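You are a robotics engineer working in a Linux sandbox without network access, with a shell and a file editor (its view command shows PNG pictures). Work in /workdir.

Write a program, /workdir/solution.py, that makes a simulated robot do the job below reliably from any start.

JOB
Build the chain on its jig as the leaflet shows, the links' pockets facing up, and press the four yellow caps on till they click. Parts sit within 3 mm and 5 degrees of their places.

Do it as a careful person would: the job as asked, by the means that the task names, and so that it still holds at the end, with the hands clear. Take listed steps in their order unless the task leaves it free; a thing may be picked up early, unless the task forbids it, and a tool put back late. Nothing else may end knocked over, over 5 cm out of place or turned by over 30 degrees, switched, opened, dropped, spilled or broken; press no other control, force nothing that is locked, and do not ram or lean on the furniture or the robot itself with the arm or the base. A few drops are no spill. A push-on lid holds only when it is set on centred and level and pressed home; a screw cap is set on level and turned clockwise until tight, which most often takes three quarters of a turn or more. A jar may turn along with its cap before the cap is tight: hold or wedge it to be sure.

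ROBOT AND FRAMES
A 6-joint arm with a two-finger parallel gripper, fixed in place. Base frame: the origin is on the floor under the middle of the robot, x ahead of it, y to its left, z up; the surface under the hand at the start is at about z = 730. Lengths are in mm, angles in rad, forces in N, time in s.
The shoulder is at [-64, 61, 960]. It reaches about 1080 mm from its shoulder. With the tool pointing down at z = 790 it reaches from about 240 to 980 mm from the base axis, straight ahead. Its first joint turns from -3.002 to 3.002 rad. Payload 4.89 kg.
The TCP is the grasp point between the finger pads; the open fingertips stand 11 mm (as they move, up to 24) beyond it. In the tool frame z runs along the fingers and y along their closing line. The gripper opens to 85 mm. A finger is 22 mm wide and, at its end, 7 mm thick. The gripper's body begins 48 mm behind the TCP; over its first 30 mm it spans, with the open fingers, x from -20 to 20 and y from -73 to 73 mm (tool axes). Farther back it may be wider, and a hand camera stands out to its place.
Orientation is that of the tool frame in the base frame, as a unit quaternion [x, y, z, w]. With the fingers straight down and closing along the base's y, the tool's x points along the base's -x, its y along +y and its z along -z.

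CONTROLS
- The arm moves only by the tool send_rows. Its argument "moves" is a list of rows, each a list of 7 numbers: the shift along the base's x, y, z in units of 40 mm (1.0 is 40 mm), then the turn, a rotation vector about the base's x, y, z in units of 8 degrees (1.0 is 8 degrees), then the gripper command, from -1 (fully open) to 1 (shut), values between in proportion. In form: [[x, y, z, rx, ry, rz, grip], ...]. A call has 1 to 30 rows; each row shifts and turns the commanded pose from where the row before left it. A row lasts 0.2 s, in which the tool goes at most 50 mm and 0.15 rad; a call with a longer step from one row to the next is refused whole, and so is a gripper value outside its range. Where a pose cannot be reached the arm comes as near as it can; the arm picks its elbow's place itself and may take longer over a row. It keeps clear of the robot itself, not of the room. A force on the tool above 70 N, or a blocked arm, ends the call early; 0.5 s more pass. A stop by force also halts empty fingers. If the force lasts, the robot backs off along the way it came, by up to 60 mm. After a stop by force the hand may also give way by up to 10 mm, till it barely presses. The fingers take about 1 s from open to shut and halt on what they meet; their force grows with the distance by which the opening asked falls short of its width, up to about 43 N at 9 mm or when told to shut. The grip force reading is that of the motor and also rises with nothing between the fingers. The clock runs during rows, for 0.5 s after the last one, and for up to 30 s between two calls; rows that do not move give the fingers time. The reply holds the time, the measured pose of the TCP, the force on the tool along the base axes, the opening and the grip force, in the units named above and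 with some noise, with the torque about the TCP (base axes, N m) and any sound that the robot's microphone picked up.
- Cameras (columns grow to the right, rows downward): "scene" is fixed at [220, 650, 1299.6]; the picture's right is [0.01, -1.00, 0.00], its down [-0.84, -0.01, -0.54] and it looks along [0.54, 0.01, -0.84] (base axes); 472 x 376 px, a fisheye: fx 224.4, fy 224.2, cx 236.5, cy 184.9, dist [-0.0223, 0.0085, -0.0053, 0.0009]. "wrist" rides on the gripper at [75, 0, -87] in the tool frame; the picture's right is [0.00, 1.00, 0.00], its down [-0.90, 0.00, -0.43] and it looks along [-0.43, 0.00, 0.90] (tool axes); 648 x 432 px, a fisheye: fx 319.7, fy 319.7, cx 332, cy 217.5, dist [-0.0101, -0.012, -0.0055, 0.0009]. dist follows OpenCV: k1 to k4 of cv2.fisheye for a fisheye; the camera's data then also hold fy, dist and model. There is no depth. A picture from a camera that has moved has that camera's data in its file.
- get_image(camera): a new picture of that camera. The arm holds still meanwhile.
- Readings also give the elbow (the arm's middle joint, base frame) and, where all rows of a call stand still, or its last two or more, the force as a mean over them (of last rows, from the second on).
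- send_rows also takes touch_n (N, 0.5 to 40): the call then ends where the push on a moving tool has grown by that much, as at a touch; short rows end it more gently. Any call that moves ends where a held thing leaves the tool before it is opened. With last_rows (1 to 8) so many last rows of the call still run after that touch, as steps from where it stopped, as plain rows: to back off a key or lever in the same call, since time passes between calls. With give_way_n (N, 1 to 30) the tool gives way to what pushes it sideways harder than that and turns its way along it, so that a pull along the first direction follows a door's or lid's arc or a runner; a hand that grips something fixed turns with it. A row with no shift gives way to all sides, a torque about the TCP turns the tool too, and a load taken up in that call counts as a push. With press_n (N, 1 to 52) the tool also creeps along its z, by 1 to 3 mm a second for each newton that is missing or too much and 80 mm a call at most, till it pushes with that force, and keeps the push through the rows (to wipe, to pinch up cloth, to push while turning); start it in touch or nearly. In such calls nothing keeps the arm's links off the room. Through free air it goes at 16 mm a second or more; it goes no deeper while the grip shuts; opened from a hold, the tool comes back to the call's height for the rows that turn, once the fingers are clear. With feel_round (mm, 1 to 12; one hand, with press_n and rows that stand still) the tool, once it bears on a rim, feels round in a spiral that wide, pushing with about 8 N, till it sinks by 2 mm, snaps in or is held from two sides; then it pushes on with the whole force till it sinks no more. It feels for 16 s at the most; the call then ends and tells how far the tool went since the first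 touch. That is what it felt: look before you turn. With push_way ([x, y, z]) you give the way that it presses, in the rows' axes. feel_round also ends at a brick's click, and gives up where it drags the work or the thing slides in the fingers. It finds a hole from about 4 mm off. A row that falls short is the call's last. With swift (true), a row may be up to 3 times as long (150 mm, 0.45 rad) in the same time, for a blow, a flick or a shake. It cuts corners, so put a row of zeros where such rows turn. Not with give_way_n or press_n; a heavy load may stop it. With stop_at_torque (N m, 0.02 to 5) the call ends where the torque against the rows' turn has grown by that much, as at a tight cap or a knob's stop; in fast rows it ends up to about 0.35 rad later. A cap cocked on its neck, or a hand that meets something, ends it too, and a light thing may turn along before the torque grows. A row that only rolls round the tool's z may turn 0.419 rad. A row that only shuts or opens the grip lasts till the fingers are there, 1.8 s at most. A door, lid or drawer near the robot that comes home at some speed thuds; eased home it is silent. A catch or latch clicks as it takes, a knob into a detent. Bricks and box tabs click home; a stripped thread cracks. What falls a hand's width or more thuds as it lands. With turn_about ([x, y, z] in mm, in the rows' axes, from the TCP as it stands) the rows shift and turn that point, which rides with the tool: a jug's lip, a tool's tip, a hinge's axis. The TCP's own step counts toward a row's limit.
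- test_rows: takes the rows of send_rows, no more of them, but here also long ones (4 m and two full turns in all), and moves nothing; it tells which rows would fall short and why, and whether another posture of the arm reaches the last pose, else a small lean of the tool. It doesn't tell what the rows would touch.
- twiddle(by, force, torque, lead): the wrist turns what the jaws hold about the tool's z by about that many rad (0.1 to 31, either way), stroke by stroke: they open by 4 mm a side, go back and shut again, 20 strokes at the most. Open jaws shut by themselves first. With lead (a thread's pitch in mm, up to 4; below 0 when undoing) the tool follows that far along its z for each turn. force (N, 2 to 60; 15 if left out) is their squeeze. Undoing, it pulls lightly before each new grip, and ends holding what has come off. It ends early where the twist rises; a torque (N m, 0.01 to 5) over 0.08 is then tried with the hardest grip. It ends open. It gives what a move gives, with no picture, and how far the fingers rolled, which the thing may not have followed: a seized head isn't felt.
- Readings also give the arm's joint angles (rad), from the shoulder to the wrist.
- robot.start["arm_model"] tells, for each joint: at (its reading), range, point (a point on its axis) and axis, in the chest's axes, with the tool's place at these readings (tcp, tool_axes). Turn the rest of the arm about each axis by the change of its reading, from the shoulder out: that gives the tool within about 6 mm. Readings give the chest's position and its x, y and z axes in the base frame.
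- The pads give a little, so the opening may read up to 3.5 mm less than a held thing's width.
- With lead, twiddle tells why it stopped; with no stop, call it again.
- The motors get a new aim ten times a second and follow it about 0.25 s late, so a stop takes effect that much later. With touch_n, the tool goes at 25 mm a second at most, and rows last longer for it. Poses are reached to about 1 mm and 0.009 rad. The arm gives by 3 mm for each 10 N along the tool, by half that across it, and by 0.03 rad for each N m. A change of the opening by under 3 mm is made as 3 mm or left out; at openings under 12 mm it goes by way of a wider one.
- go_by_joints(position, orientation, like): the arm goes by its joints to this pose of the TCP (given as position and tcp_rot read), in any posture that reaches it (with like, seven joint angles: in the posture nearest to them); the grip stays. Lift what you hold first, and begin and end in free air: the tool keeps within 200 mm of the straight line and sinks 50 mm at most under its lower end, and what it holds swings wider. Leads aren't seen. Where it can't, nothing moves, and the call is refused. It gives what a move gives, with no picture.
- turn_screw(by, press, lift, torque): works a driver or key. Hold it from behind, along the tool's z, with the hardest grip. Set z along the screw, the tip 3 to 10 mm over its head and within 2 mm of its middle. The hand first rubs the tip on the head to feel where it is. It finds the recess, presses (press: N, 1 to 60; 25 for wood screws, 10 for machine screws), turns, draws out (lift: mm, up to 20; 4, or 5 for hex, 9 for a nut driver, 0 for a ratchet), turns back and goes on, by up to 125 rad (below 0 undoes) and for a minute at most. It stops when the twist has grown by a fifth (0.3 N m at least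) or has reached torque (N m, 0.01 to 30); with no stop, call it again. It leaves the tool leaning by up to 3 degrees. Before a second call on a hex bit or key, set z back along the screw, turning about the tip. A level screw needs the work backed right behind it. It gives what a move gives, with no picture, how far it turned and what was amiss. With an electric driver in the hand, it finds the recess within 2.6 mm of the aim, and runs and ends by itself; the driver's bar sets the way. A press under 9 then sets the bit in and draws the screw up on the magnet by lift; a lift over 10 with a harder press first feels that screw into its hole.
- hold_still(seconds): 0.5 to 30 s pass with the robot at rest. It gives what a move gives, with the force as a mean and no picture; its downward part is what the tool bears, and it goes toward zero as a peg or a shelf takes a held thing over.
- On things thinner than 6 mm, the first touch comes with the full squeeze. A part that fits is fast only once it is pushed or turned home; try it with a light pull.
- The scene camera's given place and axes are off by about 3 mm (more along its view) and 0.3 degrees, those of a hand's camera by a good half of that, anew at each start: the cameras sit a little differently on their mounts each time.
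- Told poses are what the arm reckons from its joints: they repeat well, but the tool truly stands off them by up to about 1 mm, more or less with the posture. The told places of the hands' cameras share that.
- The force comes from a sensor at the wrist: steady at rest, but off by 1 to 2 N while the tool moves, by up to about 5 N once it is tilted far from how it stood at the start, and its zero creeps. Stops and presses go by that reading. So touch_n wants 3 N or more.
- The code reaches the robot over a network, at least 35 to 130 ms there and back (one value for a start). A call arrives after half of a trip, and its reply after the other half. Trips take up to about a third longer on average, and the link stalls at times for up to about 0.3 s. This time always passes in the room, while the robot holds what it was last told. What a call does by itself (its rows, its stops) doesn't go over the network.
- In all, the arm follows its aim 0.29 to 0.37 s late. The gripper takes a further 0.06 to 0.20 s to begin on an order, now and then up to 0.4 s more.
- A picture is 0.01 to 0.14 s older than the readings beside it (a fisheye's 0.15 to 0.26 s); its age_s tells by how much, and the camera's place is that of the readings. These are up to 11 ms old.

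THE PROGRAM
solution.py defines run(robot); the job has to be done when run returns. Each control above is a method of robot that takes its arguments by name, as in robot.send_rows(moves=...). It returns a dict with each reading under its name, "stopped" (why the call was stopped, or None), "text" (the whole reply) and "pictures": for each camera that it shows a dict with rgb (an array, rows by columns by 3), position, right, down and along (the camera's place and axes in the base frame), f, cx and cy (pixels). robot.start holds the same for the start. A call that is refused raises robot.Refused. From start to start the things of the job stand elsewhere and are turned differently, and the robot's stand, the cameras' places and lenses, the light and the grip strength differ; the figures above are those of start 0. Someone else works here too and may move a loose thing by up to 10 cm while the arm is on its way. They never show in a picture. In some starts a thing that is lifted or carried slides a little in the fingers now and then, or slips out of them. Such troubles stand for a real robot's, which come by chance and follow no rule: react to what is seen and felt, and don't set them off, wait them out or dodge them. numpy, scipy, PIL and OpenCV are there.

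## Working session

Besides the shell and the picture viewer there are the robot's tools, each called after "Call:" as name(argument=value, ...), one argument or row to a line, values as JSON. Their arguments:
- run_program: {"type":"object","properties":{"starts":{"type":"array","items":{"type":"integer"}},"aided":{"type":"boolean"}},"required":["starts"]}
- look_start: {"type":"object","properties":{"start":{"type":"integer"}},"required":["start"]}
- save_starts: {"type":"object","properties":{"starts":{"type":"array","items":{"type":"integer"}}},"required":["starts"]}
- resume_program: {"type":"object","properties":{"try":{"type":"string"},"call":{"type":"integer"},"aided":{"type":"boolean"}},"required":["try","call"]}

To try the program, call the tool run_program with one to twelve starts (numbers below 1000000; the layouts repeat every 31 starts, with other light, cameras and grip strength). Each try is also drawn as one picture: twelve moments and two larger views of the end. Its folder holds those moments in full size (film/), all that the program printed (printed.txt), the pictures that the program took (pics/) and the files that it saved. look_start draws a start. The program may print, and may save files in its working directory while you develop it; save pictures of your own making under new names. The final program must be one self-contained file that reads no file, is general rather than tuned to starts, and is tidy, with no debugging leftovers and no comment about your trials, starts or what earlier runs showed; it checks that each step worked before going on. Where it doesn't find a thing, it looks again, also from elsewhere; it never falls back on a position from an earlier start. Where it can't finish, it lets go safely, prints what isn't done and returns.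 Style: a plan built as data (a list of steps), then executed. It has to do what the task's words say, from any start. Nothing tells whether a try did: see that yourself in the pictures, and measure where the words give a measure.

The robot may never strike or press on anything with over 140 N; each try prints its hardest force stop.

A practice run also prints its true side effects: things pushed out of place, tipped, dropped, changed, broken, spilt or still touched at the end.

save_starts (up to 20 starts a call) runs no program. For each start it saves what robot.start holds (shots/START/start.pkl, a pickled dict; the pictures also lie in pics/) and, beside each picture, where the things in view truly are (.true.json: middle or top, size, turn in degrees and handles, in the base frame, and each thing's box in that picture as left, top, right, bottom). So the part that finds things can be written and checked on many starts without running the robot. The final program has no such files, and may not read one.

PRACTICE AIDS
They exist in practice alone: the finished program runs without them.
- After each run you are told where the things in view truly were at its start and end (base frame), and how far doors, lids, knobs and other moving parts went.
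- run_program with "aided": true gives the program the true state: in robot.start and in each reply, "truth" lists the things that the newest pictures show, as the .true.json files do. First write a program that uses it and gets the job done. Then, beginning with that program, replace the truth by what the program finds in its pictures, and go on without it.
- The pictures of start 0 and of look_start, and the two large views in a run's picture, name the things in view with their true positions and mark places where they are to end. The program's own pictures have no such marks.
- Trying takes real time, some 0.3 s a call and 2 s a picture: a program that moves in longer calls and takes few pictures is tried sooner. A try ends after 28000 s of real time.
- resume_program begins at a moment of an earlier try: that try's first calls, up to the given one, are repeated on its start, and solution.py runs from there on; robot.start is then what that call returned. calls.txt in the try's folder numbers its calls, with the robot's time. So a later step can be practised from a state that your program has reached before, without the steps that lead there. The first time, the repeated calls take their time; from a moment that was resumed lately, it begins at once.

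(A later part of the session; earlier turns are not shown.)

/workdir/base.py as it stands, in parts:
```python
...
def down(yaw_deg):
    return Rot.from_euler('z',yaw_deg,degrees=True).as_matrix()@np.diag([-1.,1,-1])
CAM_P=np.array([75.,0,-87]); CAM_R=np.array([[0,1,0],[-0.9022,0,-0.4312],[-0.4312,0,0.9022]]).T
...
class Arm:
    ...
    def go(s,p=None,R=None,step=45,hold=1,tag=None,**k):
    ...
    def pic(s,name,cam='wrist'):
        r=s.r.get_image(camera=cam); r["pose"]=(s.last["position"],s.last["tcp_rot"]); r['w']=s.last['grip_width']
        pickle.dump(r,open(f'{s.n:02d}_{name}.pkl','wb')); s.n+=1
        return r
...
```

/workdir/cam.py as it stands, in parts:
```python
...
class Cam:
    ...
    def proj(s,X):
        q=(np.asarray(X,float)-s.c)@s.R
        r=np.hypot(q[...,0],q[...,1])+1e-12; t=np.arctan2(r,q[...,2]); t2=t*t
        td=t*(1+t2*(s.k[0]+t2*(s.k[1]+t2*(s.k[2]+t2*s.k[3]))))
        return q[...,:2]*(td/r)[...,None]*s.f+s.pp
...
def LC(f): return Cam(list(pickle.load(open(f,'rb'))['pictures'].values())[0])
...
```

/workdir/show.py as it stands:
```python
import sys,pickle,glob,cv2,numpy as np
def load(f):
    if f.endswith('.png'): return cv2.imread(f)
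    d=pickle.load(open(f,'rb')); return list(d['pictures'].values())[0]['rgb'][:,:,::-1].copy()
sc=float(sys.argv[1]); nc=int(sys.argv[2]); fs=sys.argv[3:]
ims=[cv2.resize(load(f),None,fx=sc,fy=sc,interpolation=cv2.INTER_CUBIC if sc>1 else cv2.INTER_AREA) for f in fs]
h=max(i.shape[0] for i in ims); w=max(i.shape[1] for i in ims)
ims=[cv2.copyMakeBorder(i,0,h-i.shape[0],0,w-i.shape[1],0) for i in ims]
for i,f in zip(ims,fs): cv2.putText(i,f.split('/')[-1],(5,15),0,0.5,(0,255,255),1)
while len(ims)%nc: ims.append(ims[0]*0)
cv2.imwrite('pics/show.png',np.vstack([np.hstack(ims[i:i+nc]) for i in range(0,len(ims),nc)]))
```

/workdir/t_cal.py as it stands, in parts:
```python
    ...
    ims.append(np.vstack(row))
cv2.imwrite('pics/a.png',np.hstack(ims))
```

View /workdir/runs/007_start0/film.png

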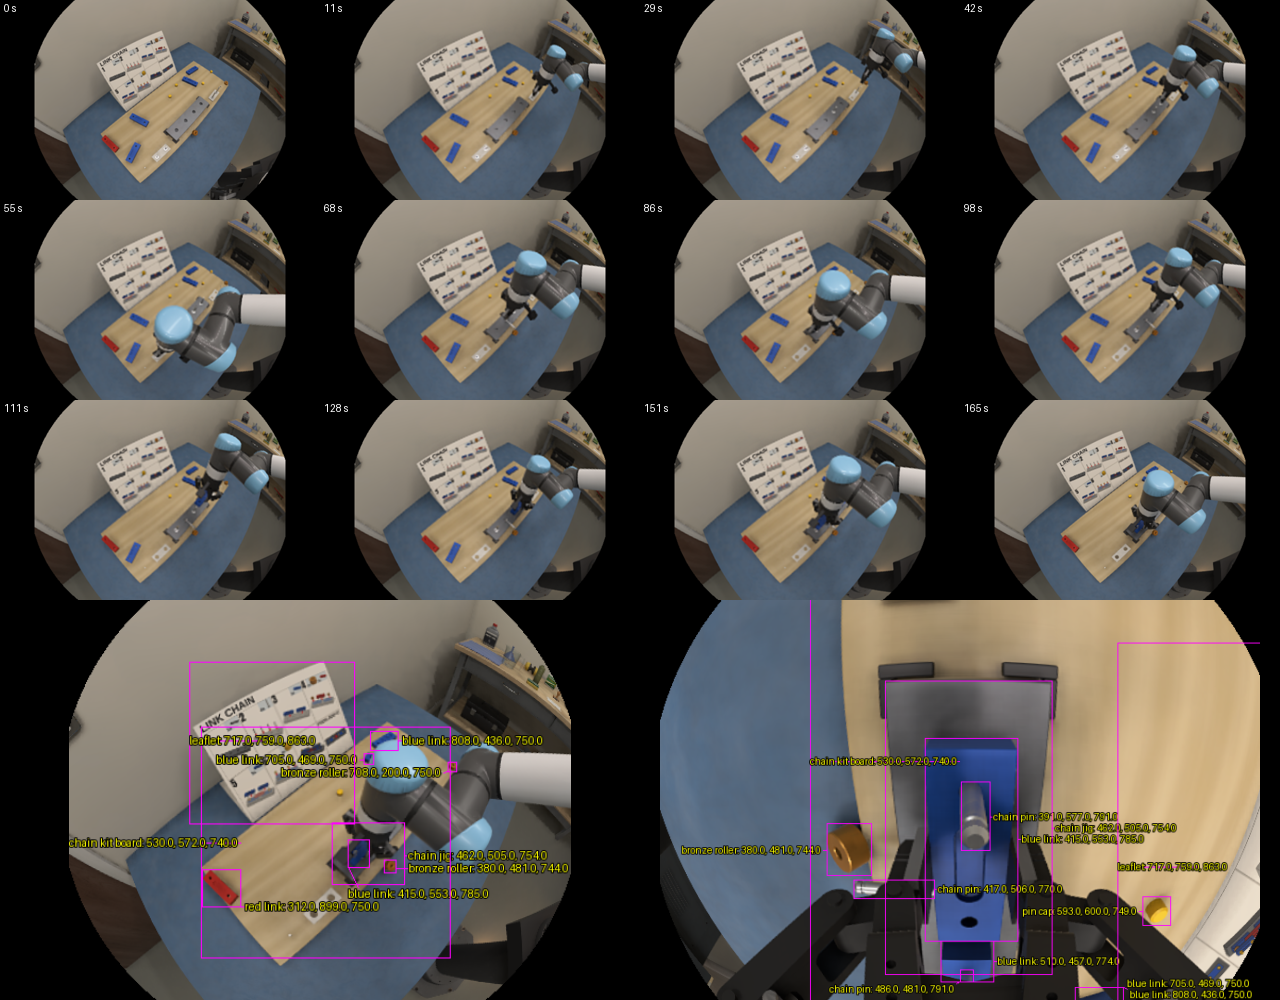

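```bash
cd /workdir
cat base.py > solution.py; cat >> solution.py <<'E'
def frame(pos,axis,side):
    z=axis/np.linalg.norm(axis); x=side-z*(z@side); x/=np.linalg.norm(x); return np.array([x,np.cross(z,x),z]).T
def run(robot):
    a=Arm(robot)
    a.go([500,505,1050],down(45)); r=a.pic('first')
    T={(t['name'],tuple(t['centre'])):t for t in r['truth']}
    J=np.array([t['centre'] for t in T.values() if t['name']=='chain jig'][0])*[1,1,0]; P=lambda u,v,z:J+U*u+V*v+Z*z
    Rs=Rot.from_rotvec(U*np.radians(-12)).as_matrix()@down(45)
    for u in (-260,0,260):
        a.go(P(u,30,1100)-Rs@CAM_P,Rs,hold=2); r=a.pic('survey')
        T.update({(t['name'],tuple(t['centre'])):t for t in r['truth']})
    for u,v,z,yaw in ((0,0,850,45),(30,0,830,-45),(-30,0,830,135),(0,75,810,45)):
        if yaw==135: a.go(P(0,0,850),down(45),hold=0)
        a.go(P(u,v,z),down(yaw),hold=2); a.pic('cal')
    pickle.dump(list(T.values()),open('truth.pk','wb'))
    a.go(P(0,75,880))
    parts=sorted([t for t in T.values() if t['name'] in('pin cap','bronze roller','blue link','red link')],key=lambda t:np.array(t['centre'])@U)
    for i,t in enumerate(parts):
        if not t['tilt'] and t['centre'][2]>745 and i%2: continue
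        c=np.array(t['centre']); az=np.degrees(np.arctan2(c[1],c[0]-60)); rad=np.array([np.cos(np.radians(az)),np.sin(np.radians(az)),0]); tan=np.cross(Z,rad)
        far=np.hypot(c[0]-60,c[1])>860
        R=Rot.from_rotvec(tan*np.radians(-15 if far else 0)).as_matrix()@down(az-50)
        a.go(c-R@[60,0,115],R,hold=2); a.pic('A_%s_%d_%d'%(t['name'].replace(' ',''),c[0],c[1]))
        R=Rot.from_rotvec(tan*np.radians(-15 if far else 0)).as_matrix()@down(az+40)
        a.go(c-R@[-10,0,105],R,hold=2); a.pic('B_%s_%d_%d'%(t['name'].replace(' ',''),c[0],c[1]))
E
```

```text
(no output)
```

Call:
run_program(
  starts=[32,42,44,48,49,61],
  aided=true,
)

```text
start 32: the program ran to its end; ended at 78 s after 46 calls; force stops 0; side effects: none; picture: runs/008_start32/film.png
truly, at the start (base frame, mm): chain pin middle [303.0, 629.0, 775.0], turned -45.0 degrees; chain pin middle [264.0, 668.0, 775.0], turned -45.0 degrees; blue link middle [285.0, 828.0, 750.0], turned -134.0 degrees; blue link middle [754.0, 356.0, 750.0], turned 73.0 degrees; blue link middle [559.0, 684.0, 750.0], turned -90.0 degrees; blue link middle [730.0, 513.0, 750.0], turned 14.0 degrees; red link middle [392.0, 826.0, 750.0], turned -129.0 degrees; bronze roller middle [354.0, 438.0, 738.0], turned 100.0 degrees; bronze roller middle [454.0, 380.0, 738.0], turned 34.0 degrees; pin cap middle [455.0, 753.0, 749.0], turned 130.0 degrees; pin cap middle [347.0, 687.0, 749.0], turned 70.0 degrees
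truly, at the end (base frame, mm): chain pin middle [303.0, 629.0, 775.0], turned -45.0 degrees; chain pin middle [264.0, 668.0, 775.0], turned -45.0 degrees; chain pin middle [625.0, 307.0, 775.0], turned -45.0 degrees; blue link middle [285.0, 828.0, 750.0], turned -134.0 degrees; blue link middle [754.0, 356.0, 750.0], turned 73.0 degrees; blue link middle [559.0, 684.0, 750.0], turned -90.0 degrees; blue link middle [730.0, 513.0, 750.0], turned 14.0 degrees; red link middle [392.0, 826.0, 750.0], turned -129.0 degrees; bronze roller middle [354.0, 438.0, 738.0], turned 100.0 degrees; bronze roller middle [454.0, 380.0, 738.0], turned 34.0 degrees; pin cap middle [837.0, 416.0, 749.0], turned 87.0 degrees; pin cap middle [860.0, 319.0, 739.0], turned 47.0 degrees; pin cap middle [455.0, 753.0, 749.0], turned 130.0 degrees; pin cap middle [347.0, 687.0, 749.0], turned 70.0 degrees; chain kit board middle [530.0, 572.0, 740.0], turned -45.0 degrees; chain jig middle [462.0, 505.0, 754.0], turned -45.0 degrees

start 42: the program ran to its end; ended at 85 s after 50 calls; force stops 0; side effects: none; picture: runs/008_start42/film.png
truly, at the start (base frame, mm): chain pin middle [303.0, 699.0, 775.0], turned -45.0 degrees; chain pin middle [264.0, 738.0, 775.0], turned -45.0 degrees; chain pin middle [586.0, 417.0, 775.0], turned -45.0 degrees; chain pin middle [625.0, 378.0, 775.0], turned -45.0 degrees; blue link middle [307.0, 871.0, 750.0], turned -114.0 degrees; blue link middle [805.0, 348.0, 749.0], turned -113.0 degrees; blue link middle [586.0, 690.0, 750.0], turned -101.0 degrees; blue link middle [520.0, 802.0, 750.0], turned 64.0 degrees; red link middle [392.0, 903.0, 750.0], turned 46.0 degrees; bronze roller middle [208.0, 877.0, 750.0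], turned -13.0 degrees; bronze roller middle [480.0, 425.0, 738.0], turned 154.0 degrees; pin cap middle [886.0, 379.0, 737.0], turned 120.0 degrees; pin cap middle [798.0, 453.0, 749.0], turned 70.0 degrees; pin cap middle [381.0, 794.0, 749.0], turned 67.0 degrees; pin cap middle [515.0, 726.0, 749.0], turned 79.0 degrees; chain jig middle [462.0, 576.0, 754.0], turned -45.0 degrees
truly, at the end (base frame, mm): chain pin middle [586.0, 417.0, 775.0], turned -45.0 degrees; chain pin middle [625.0, 378.0, 775.0], turned -45.0 degrees; blue link middle [307.0, 871.0, 750.0], turned -114.0 degrees; blue link middle [805.0, 348.0, 749.0], turned -113.0 degrees; blue link middle [586.0, 690.0, 750.0], turned -101.0 degrees; blue link middle [520.0, 802.0, 750.0], turned 64.0 degrees; red link middle [392.0, 903.0, 750.0], turned 46.0 degrees; bronze roller middle [208.0, 877.0, 750.0], turned -13.0 degrees; bronze roller middle [480.0, 425.0, 738.0], turned 154.0 degrees; pin cap middle [886.0, 379.0, 737.0], turned 120.0 degrees; pin cap middle [798.0, 453.0, 749.0], turned 70.0 degrees; pin cap middle [515.0, 726.0, 749.0], turned 79.0 degrees

start 44: the program ran to its end; ended at 73 s after 42 calls; force stops 0; side effects: none; picture: runs/008_start44/film.png
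truly, at the start (base frame, mm): chain pin middle [445.0, 629.0, 775.0], turned -45.0 degrees; chain pin middle [406.0, 668.0, 775.0], turned -45.0 degrees; chain pin middle [728.0, 346.0, 775.0], turned -45.0 degrees; chain pin middle [766.0, 307.0, 775.0], turned -45.0 degrees; blue link middle [490.0, 776.0, 750.0], turned -45.0 degrees; blue link middle [941.0, 258.0, 746.0], turned -58.0 degrees; blue link middle [613.0, 640.0, 750.0], turned -35.0 degrees; blue link middle [790.0, 381.0, 750.0], turned 93.0 degrees; red link middle [487.0, 885.0, 750.0], turned -55.0 degrees; bronze roller middle [346.0, 586.0, 738.0], turned 173.0 degrees; bronze roller middle [832.0, 208.0, 750.0], turned 171.0 degrees; pin cap middle [866.0, 328.0, 749.0], turned -21.0 degrees; pin cap middle [681.0, 623.0, 749.0], turned -165.0 degrees; pin cap middle [732.0, 624.0, 749.0], turned 130.0 degrees; chain jig middle [604.0, 505.0, 754.0], turned -45.0 degrees
truly, at the end (base frame, mm): chain pin middle [445.0, 629.0, 775.0], turned -45.0 degrees; chain pin middle [406.0, 668.0, 775.0], turned -45.0 degrees; chain pin middle [728.0, 346.0, 775.0], turned -45.0 degrees; chain pin middle [766.0, 307.0, 775.0], turned -45.0 degrees; blue link middle [490.0, 776.0, 750.0], turned -45.0 degrees; blue link middle [941.0, 258.0, 746.0], turned -58.0 degrees; blue link middle [613.0, 640.0, 750.0], turned -35.0 degrees; blue link middle [790.0, 381.0, 750.0], turned 93.0 degrees; red link middle [487.0, 885.0, 750.0], turned -55.0 degrees; bronze roller middle [346.0, 586.0, 738.0], turned 173.0 degrees; bronze roller middle [832.0, 208.0, 750.0], turned 171.0 degrees; pin cap middle [866.0, 328.0, 749.0], turned -21.0 degrees; pin cap middle [941.0, 380.0, 749.0], turned 76.0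 degrees; pin cap middle [681.0, 623.0, 749.0], turned -165.0 degrees; pin cap middle [732.0, 624.0, 749.0], turned 130.0 degrees; chain jig middle [604.0, 505.0, 754.0], turned -45.0 degrees

start 48: the program ran to its end; ended at 81 s after 46 calls; force stops 0; side effects: none; picture: runs/008_start48/film.png
truly, at the start (base frame, mm): chain pin middle [233.0, 699.0, 775.0], turned -45.0 degrees; chain pin middle [194.0, 738.0, 775.0], turned -45.0 degrees; chain pin middle [515.0, 416.0, 775.0], turned -45.0 degrees; chain pin middle [554.0, 378.0, 775.0], turned -45.0 degrees; blue link middle [264.0, 830.0, 750.0], turned -45.0 degrees; blue link middle [715.0, 523.0, 750.0], turned -150.0 degrees; blue link middle [288.0, 762.0, 750.0], turned 128.0 degrees; blue link middle [515.0, 752.0, 750.0], turned 21.0 degrees; red link middle [224.0, 923.0, 750.0], turned 97.0 degrees; bronze roller middle [143.0, 863.0, 750.0], turned 23.0 degrees; bronze roller middle [432.0, 428.0, 744.0], turned 80.0 degrees; pin cap middle [744.0, 402.0, 749.0], turned 133.0 degrees; pin cap middle [809.0, 412.0, 737.0], turned -48.0 degrees; pin cap middle [528.0, 631.0, 749.0], turned -26.0 degrees; pin cap middle [478.0, 590.0, 749.0], turned -159.0 degrees; chain jig middle [392.0, 576.0, 754.0], turned -45.0 degrees
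truly, at the end (base frame, mm): chain pin middle [515.0, 416.0, 775.0], turned -45.0 degrees; chain pin middle [554.0, 378.0, 775.0], turned -45.0 degrees; blue link middle [264.0, 830.0, 750.0], turned -45.0 degrees; blue link middle [715.0, 523.0, 750.0], turned -150.0 degrees; blue link middle [288.0, 762.0, 750.0], turned 128.0 degrees; blue link middle [515.0, 752.0, 750.0], turned 21.0 degrees; red link middle [224.0, 923.0, 750.0], turned 97.0 degrees; bronze roller middle [432.0, 428.0, 744.0], turned 80.0 degrees; pin cap middle [744.0, 402.0, 749.0], turned 133.0 degrees; pin cap middle [809.0, 412.0, 737.0], turned -48.0 degrees; pin cap middle [528.0, 631.0, 749.0], turned -26.0 degrees; pin cap middle [478.0, 590.0, 749.0], turned -159.0 degrees; leaflet middle [888.0, 343.0, 523.0], turned 45.0 degrees

start 49: the program ran to its end; ended at 74 s after 42 calls; force stops 0; side effects: none; picture: runs/008_start49/film.png
truly, at the start (base frame, mm): chain pin middle [303.0, 558.0, 775.0], turned -45.0 degrees; chain pin middle [264.0, 597.0, 775.0], turned -45.0 degrees; blue link middle [247.0, 735.0, 750.0], turned 70.0 degrees; blue link middle [788.0, 367.0, 750.0], turned 44.0 degrees; blue link middle [361.0, 600.0, 750.0], turned 139.0 degrees; blue link middle [633.0, 545.0, 750.0], turned -178.0 degrees; red link middle [292.0, 794.0, 750.0], turned -131.0 degrees; bronze roller middle [303.0, 442.0, 738.0], turned 125.0 degrees; bronze roller middle [736.0, 192.0, 750.0], turned -92.0 degrees; pin cap middle [824.0, 262.0, 749.0], turned -153.0 degrees; pin cap middle [813.0, 198.0, 737.0], turned -57.0 degrees; pin cap middle [473.0, 688.0, 749.0], turned 89.0 degrees; pin cap middle [558.0, 576.0, 749.0], turned 57.0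 degrees; chain jig middle [462.0, 434.0, 754.0], turned -45.0 degrees; chain kit board middle [530.0, 501.0, 740.0], turned -45.0 degrees
truly, at the end (base frame, mm): chain pin middle [303.0, 558.0, 775.0], turned -45.0 degrees; chain pin middle [264.0, 597.0, 775.0], turned -45.0 degrees; chain pin middle [586.0, 275.0, 775.0], turned -45.0 degrees; chain pin middle [625.0, 236.0, 775.0], turned -45.0 degrees; blue link middle [247.0, 735.0, 750.0], turned 70.0 degrees; blue link middle [788.0, 367.0, 750.0], turned 44.0 degrees; blue link middle [361.0, 600.0, 750.0], turned 139.0 degrees; blue link middle [633.0, 545.0, 750.0], turned -178.0 degrees; red link middle [292.0, 794.0, 750.0], turned -131.0 degrees; bronze roller middle [303.0, 442.0, 738.0], turned 125.0 degrees; bronze roller middle [736.0, 192.0, 750.0], turned -92.0 degrees; pin cap middle [824.0, 262.0, 749.0], turned -153.0 degrees; pin cap middle [813.0, 198.0, 737.0], turned -57.0 degrees; pin cap middle [473.0, 688.0, 749.0], turned 89.0 degrees; pin cap middle [558.0, 576.0, 749.0], turned 57.0 degrees; chain kit board middle [530.0, 501.0, 740.0], turned -45.0 degrees

start 61: the program ran to its end; ended at 83 s after 46 calls; force stops 0; side effects: none; picture: runs/008_start61/film.png
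truly, at the start (base frame, mm): chain pin middle [303.0, 629.0, 775.0], turned -45.0 degrees; chain pin middle [586.0, 346.0, 775.0], turned -45.0 degrees; chain pin middle [625.0, 307.0, 775.0], turned -45.0 degrees; blue link middle [414.0, 823.0, 750.0], turned -171.0 degrees; blue link middle [843.0, 400.0, 750.0], turned 127.0 degrees; blue link middle [519.0, 611.0, 750.0], turned 120.0 degrees; blue link middle [600.0, 496.0, 750.0], turned 44.0 degrees; red link middle [310.0, 853.0, 750.0], turned -61.0 degrees; bronze roller middle [211.0, 759.0, 750.0], turned -27.0 degrees; bronze roller middle [479.0, 322.0, 738.0], turned -101.0 degrees; pin cap middle [804.0, 269.0, 739.0], turned -135.0 degrees; pin cap middle [741.0, 447.0, 749.0], turned -82.0 degrees; pin cap middle [402.0, 663.0, 749.0], turned 166.0 degrees; pin cap middle [481.0, 769.0, 749.0], turned -180.0 degrees
truly, at the end (base frame, mm): chain pin middle [586.0, 346.0, 775.0], turned -45.0 degrees; chain pin middle [625.0, 307.0, 775.0], turned -45.0 degrees; blue link middle [414.0, 823.0, 750.0], turned -171.0 degrees; blue link middle [843.0, 400.0, 750.0], turned 127.0 degrees; blue link middle [519.0, 611.0, 750.0], turned 120.0 degrees; blue link middle [600.0, 496.0, 750.0], turned 44.0 degrees; red link middle [310.0, 853.0, 750.0], turned -61.0 degrees; bronze roller middle [211.0, 759.0, 750.0], turned -27.0 degrees; bronze roller middle [479.0, 322.0, 738.0], turned -101.0 degrees; pin cap middle [804.0, 269.0, 739.0], turned -135.0 degrees; pin cap middle [402.0, 663.0, 749.0], turned 166.0 degrees; pin cap middle [481.0, 769.0, 749.0], turned -180.0 degrees; chain jig middle [462.0, 505.0, 754.0], turned -45.0 degrees; chain kit board middle [530.0, 572.0, 740.0], turned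 -45.0 degrees
```

```bash
cd /workdir; python3 show.py 0.75 4 runs/008_start{32,42,44,48}/0[0-3]*.pkl; grep -o 'leaflet[^}]*' shots/*/pics/*.true.json | cut -c1-140 | head
```

```text
(no output)
```

View /workdir/pics/show.png

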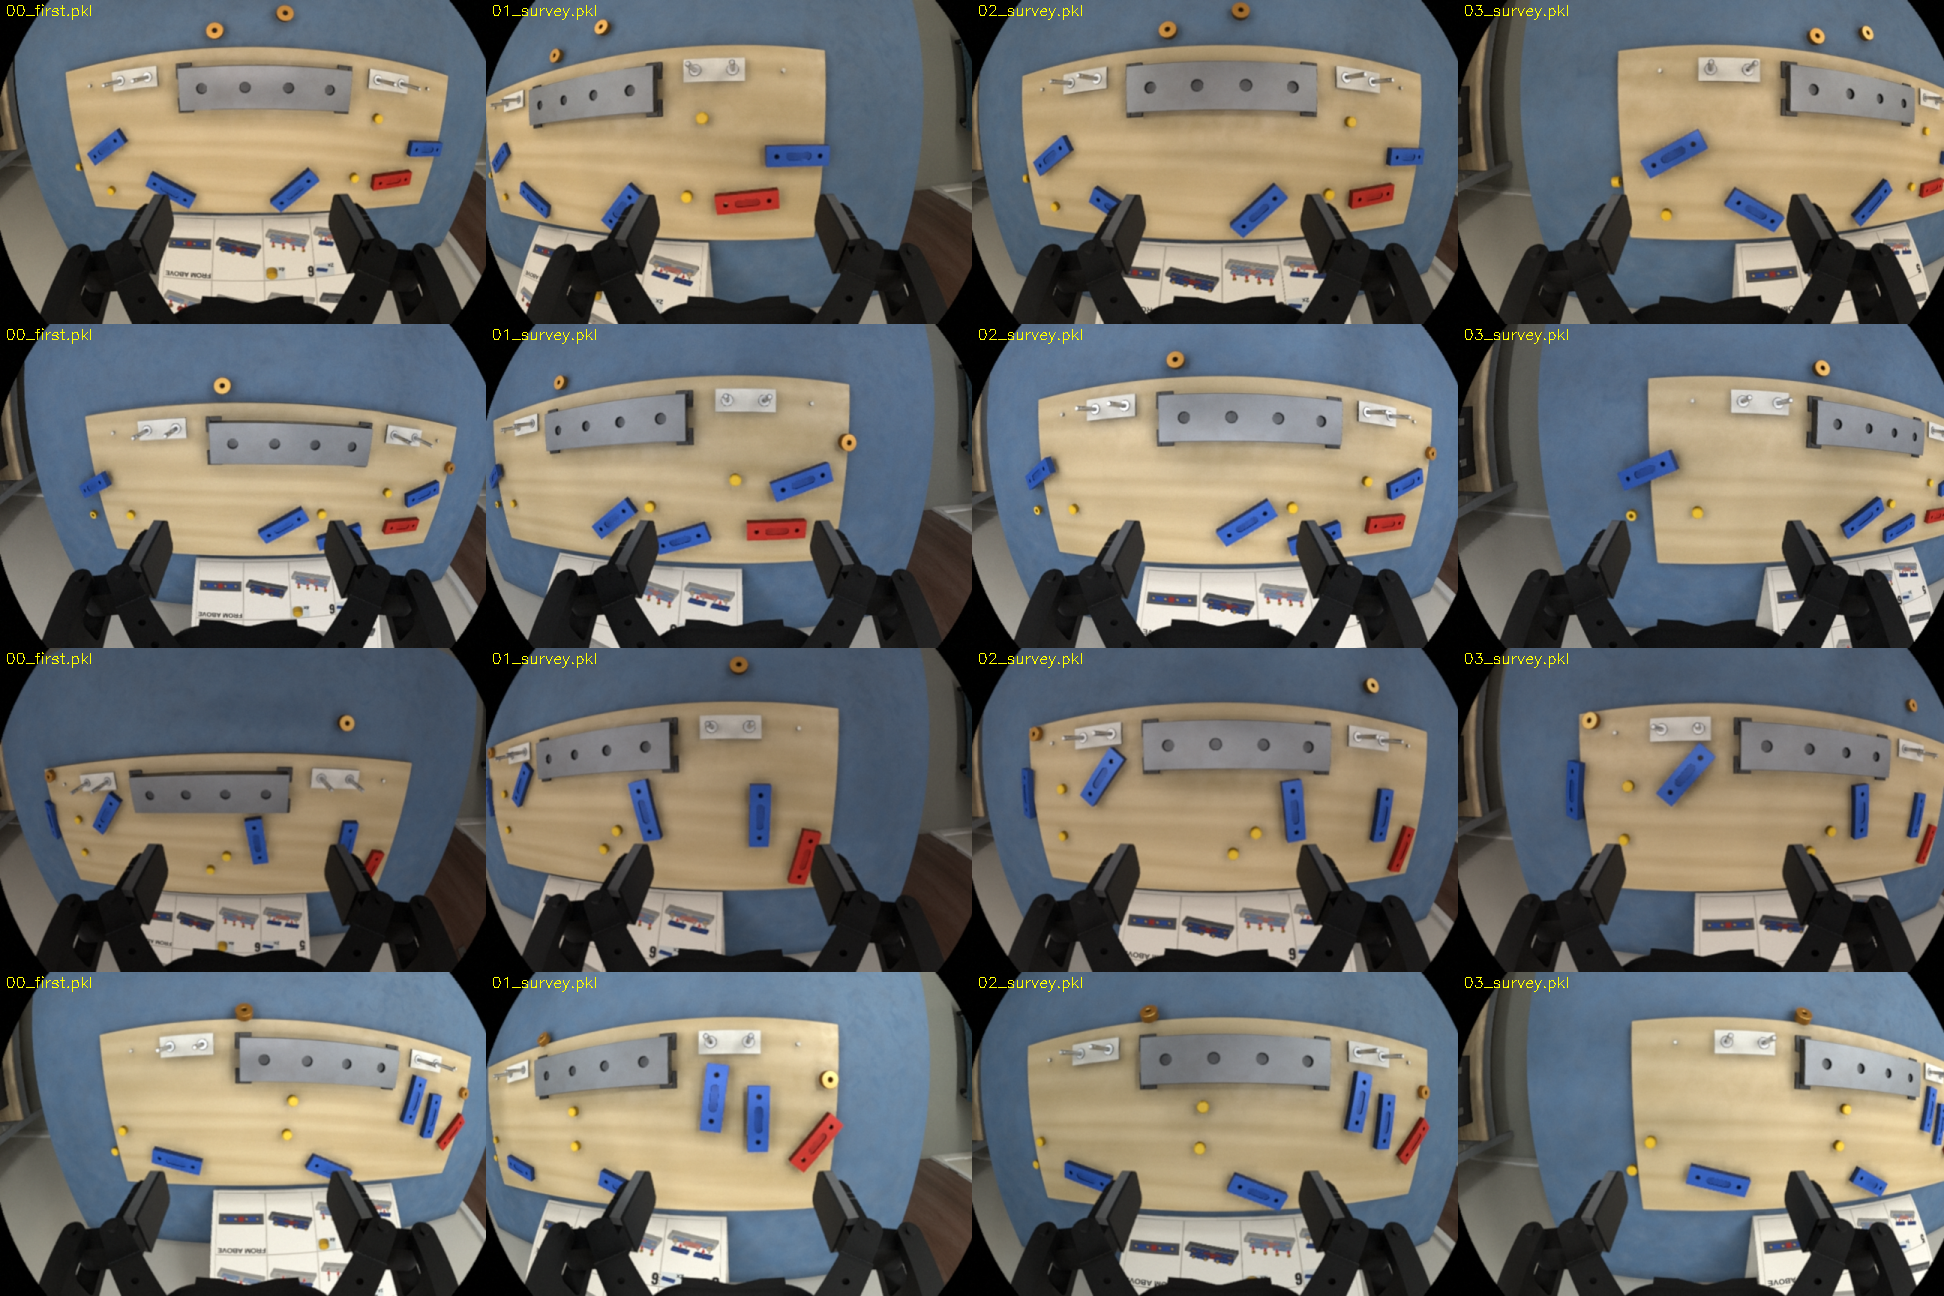

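```bash
cd /workdir; cat > crops.py <<'E'
from cam import *
import glob,re
ims=[]
for d in sorted(glob.glob('runs/008_*')):
    T=pickle.load(open(d+'/truth.pk','rb'))
    for f in sorted(glob.glob(d+'/*_[AB]_*.pkl')):
        m=re.search(r'_([a-z]+)_(\d+)_(\d+).pkl',f); t=[t for t in T if t['centre'][:2]==[int(m[2]),int(m[3])]][0]
        if 'link' in t['name']: continue
        if t['name']=='pin cap' and t['centre'][2]>745 and len(ims)>20: continue
        c=LC(f); o=np.round(c.proj(t['centre'])).astype(int)
        im=cv2.getRectSubPix(c.rgb,(90,90),(float(o[0]),float(o[1])))[:,:,::-1]
        im=cv2.resize(im,None,fx=2,fy=2,interpolation=cv2.INTER_CUBIC); cv2.putText(im,f"{d[-2:]} {f.split('/')[-1][:4]} T{t['tilt']}",(2,12),0,0.45,(255,255,255),1); ims.append(im)
while len(ims)%10: ims.append(ims[0]*0)
cv2.imwrite('pics/a.png',np.vstack([np.hstack(ims[i:i+10]) for i in range(0,len(ims),10)]))
E
python3 crops.py
```

```text
(no output)
```

View /workdir/pics/a.png

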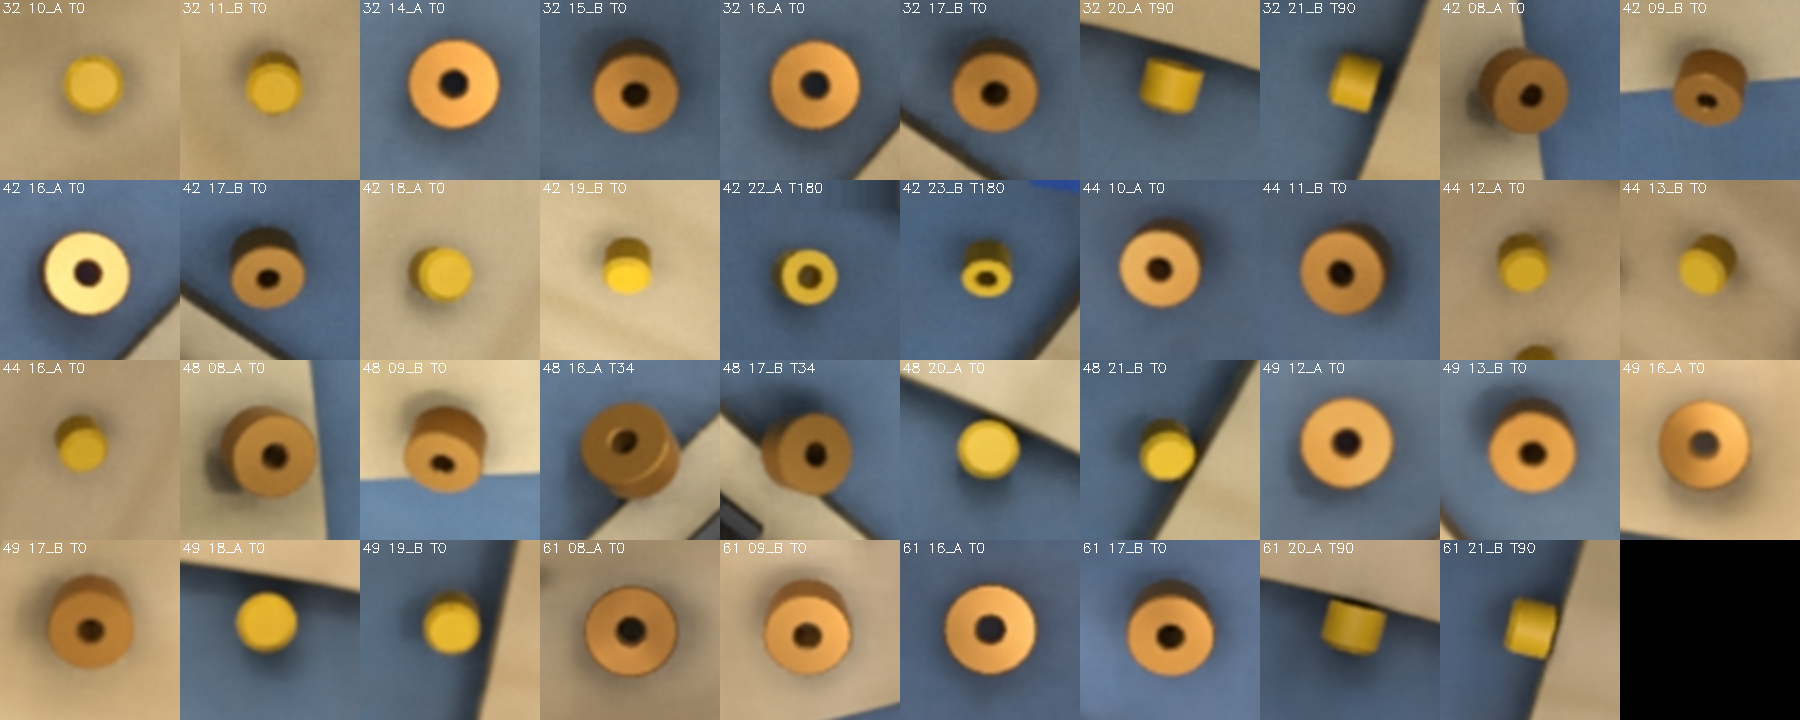

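```bash
cd /workdir; cat > col.py <<'E'
from cam import *
import glob
U=np.array([1,-1,0])/2**.5; V=np.array([1,1,0])/2**.5; Z=np.array([0,0,1.])
import matplotlib; matplotlib.use('Agg'); import matplotlib.pyplot as plt
E
cat > col.py <<'E'
from cam import *
import glob
U=np.array([1,-1,0])/2**.5; V=np.array([1,1,0])/2**.5; Z=np.array([0,0,1.])
def samp(c,X):
    uv=c.proj(X); ok=(uv[:,0]>60)&(uv[:,0]<590)&(uv[:,1]>3)&(uv[:,1]<255)&((X-c.c)@c.R[:,2]>0)
    if ok.sum()<0.3*len(X): return None
    p=np.median(c.rgb[uv[ok,1].round().astype(int),uv[ok,0].round().astype(int)].astype(float),0)+4
    return np.log(p[0]/p[1]),np.log(p[1]/p[2]),p.max()
rng=np.random.default_rng(0)
for d in sorted(glob.glob('runs/008_*'))+['runs/005_start0']:
    try: T=pickle.load(open(d+'/truth.pk','rb'))
    except: T=pickle.load(open(d+'/00_over.pkl','rb'))['truth']
    J=np.array([t['centre'] for t in T if t['name']=='chain jig'][0])*[1,1,0]; S={}
    for f in sorted(glob.glob(d+'/*.pkl')):
        if '_sc' in f: continue
        c=LC(f); r=rng.uniform(-1,1,(300,2))
        for k,X in (('wood',J+Z*742+np.outer(r[:,0]*300,U)+np.outer(r[:,1]*70+120,V)),('table',J+Z*730+np.outer(r[:,0]*300,U)+np.outer(r[:,1]*30-110,V)),('jig',J+Z*766+np.outer(r[:,0]*130,U)+np.outer(r[:,1]*30,V))):
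            v=samp(c,X)
            if v: S.setdefault(k,[]).append(v)
        for t in T:
            if t['tilt'] or t['name'] not in ('pin cap','bronze roller','blue link','red link') or np.linalg.norm(c.c-t['centre'])>450: continue
            a=np.linspace(0,6.28,20); rad={'pin cap':4,'bronze roller':9.5}.get(t['name'],11)
            v=samp(c,np.array(t['centre'])+Z*7.5+np.stack([np.cos(a),np.sin(a),0*a],1)*rad)
            if v: S.setdefault(t['name'][:3] if t['name']!='pin cap' else 'cap',[]).append(v)
    print(d[-2:],' | '.join(f"{k} a{np.min(v,0)[0]:.2f}:{np.max(v,0)[0]:.2f} b{np.min(v,0)[1]:.2f}:{np.max(v,0)[1]:.2f}" for k,v in sorted(S.items())))
E
python3 col.py
```

```text
32 blu a-0.52:-0.34 b-0.62:-0.54 | bro a0.20:0.40 b0.56:0.82 | cap a0.21:0.24 b0.88:1.51 | jig a0.01:0.04 b0.01:0.03 | red a1.22:1.31 b0.22:0.27 | table a-0.18:-0.16 b-0.15:-0.13 | wood a0.14:0.16 b0.28:0.32
42 blu a-0.61:-0.49 b-0.69:-0.58 | bro a0.09:0.37 b0.48:0.76 | cap a0.14:0.22 b0.37:1.39 | jig a-0.03:-0.02 b-0.04:-0.03 | red a1.22:1.23 b0.13:0.20 | table a-0.21:-0.20 b-0.20:-0.19 | wood a0.11:0.12 b0.18:0.25
44 blu a-0.55:-0.32 b-0.66:-0.54 | bro a0.20:0.37 b0.49:0.79 | cap a0.19:0.25 b0.70:1.40 | jig a0.01:0.02 b-0.03:-0.01 | red a1.33:1.34 b0.18:0.19 | table a-0.18:-0.17 b-0.19:-0.17 | wood a0.15:0.15 b0.22:0.28
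48 blu a-0.62:-0.35 b-0.68:-0.54 | bro a0.04:0.33 b0.46:0.79 | cap a0.10:0.21 b0.77:1.47 | jig a-0.03:-0.02 b-0.03:-0.01 | red a1.13:1.27 b0.15:0.19 | table a-0.22:-0.20 b-0.19:-0.16 | wood a0.10:0.11 b0.21:0.27
49 blu a-0.57:-0.21 b-0.62:-0.34 | bro a0.02:0.39 b0.09:0.82 | cap a0.10:0.25 b0.75:1.26 | jig a0.02:0.04 b0.01:0.03 | red a1.11:1.26 b0.16:0.20 | table a-0.17:-0.13 b-0.14:-0.11 | wood a0.15:0.16 b0.27:0.31
61 blu a-0.58:-0.36 b-0.69:-0.57 | bro a0.22:0.38 b0.61:0.77 | cap a0.15:0.25 b0.81:1.40 | jig a-0.01:0.02 b-0.06:-0.03 | red a1.23:1.35 b0.11:0.15 | table a-0.19:-0.17 b-0.23:-0.20 | wood a0.13:0.15 b0.13:0.23
t0 blu a-0.55:-0.38 b-0.65:-0.59 | bro a0.38:0.38 b0.80:0.80 | cap a0.18:0.25 b0.76:1.50 | jig a0.03:0.03 b-0.02:0.01 | red a1.33:1.33 b0.21:0.21 | table a-0.17:-0.16 b-0.17:-0.16 | wood a0.14:0.16 b0.26:0.29
```

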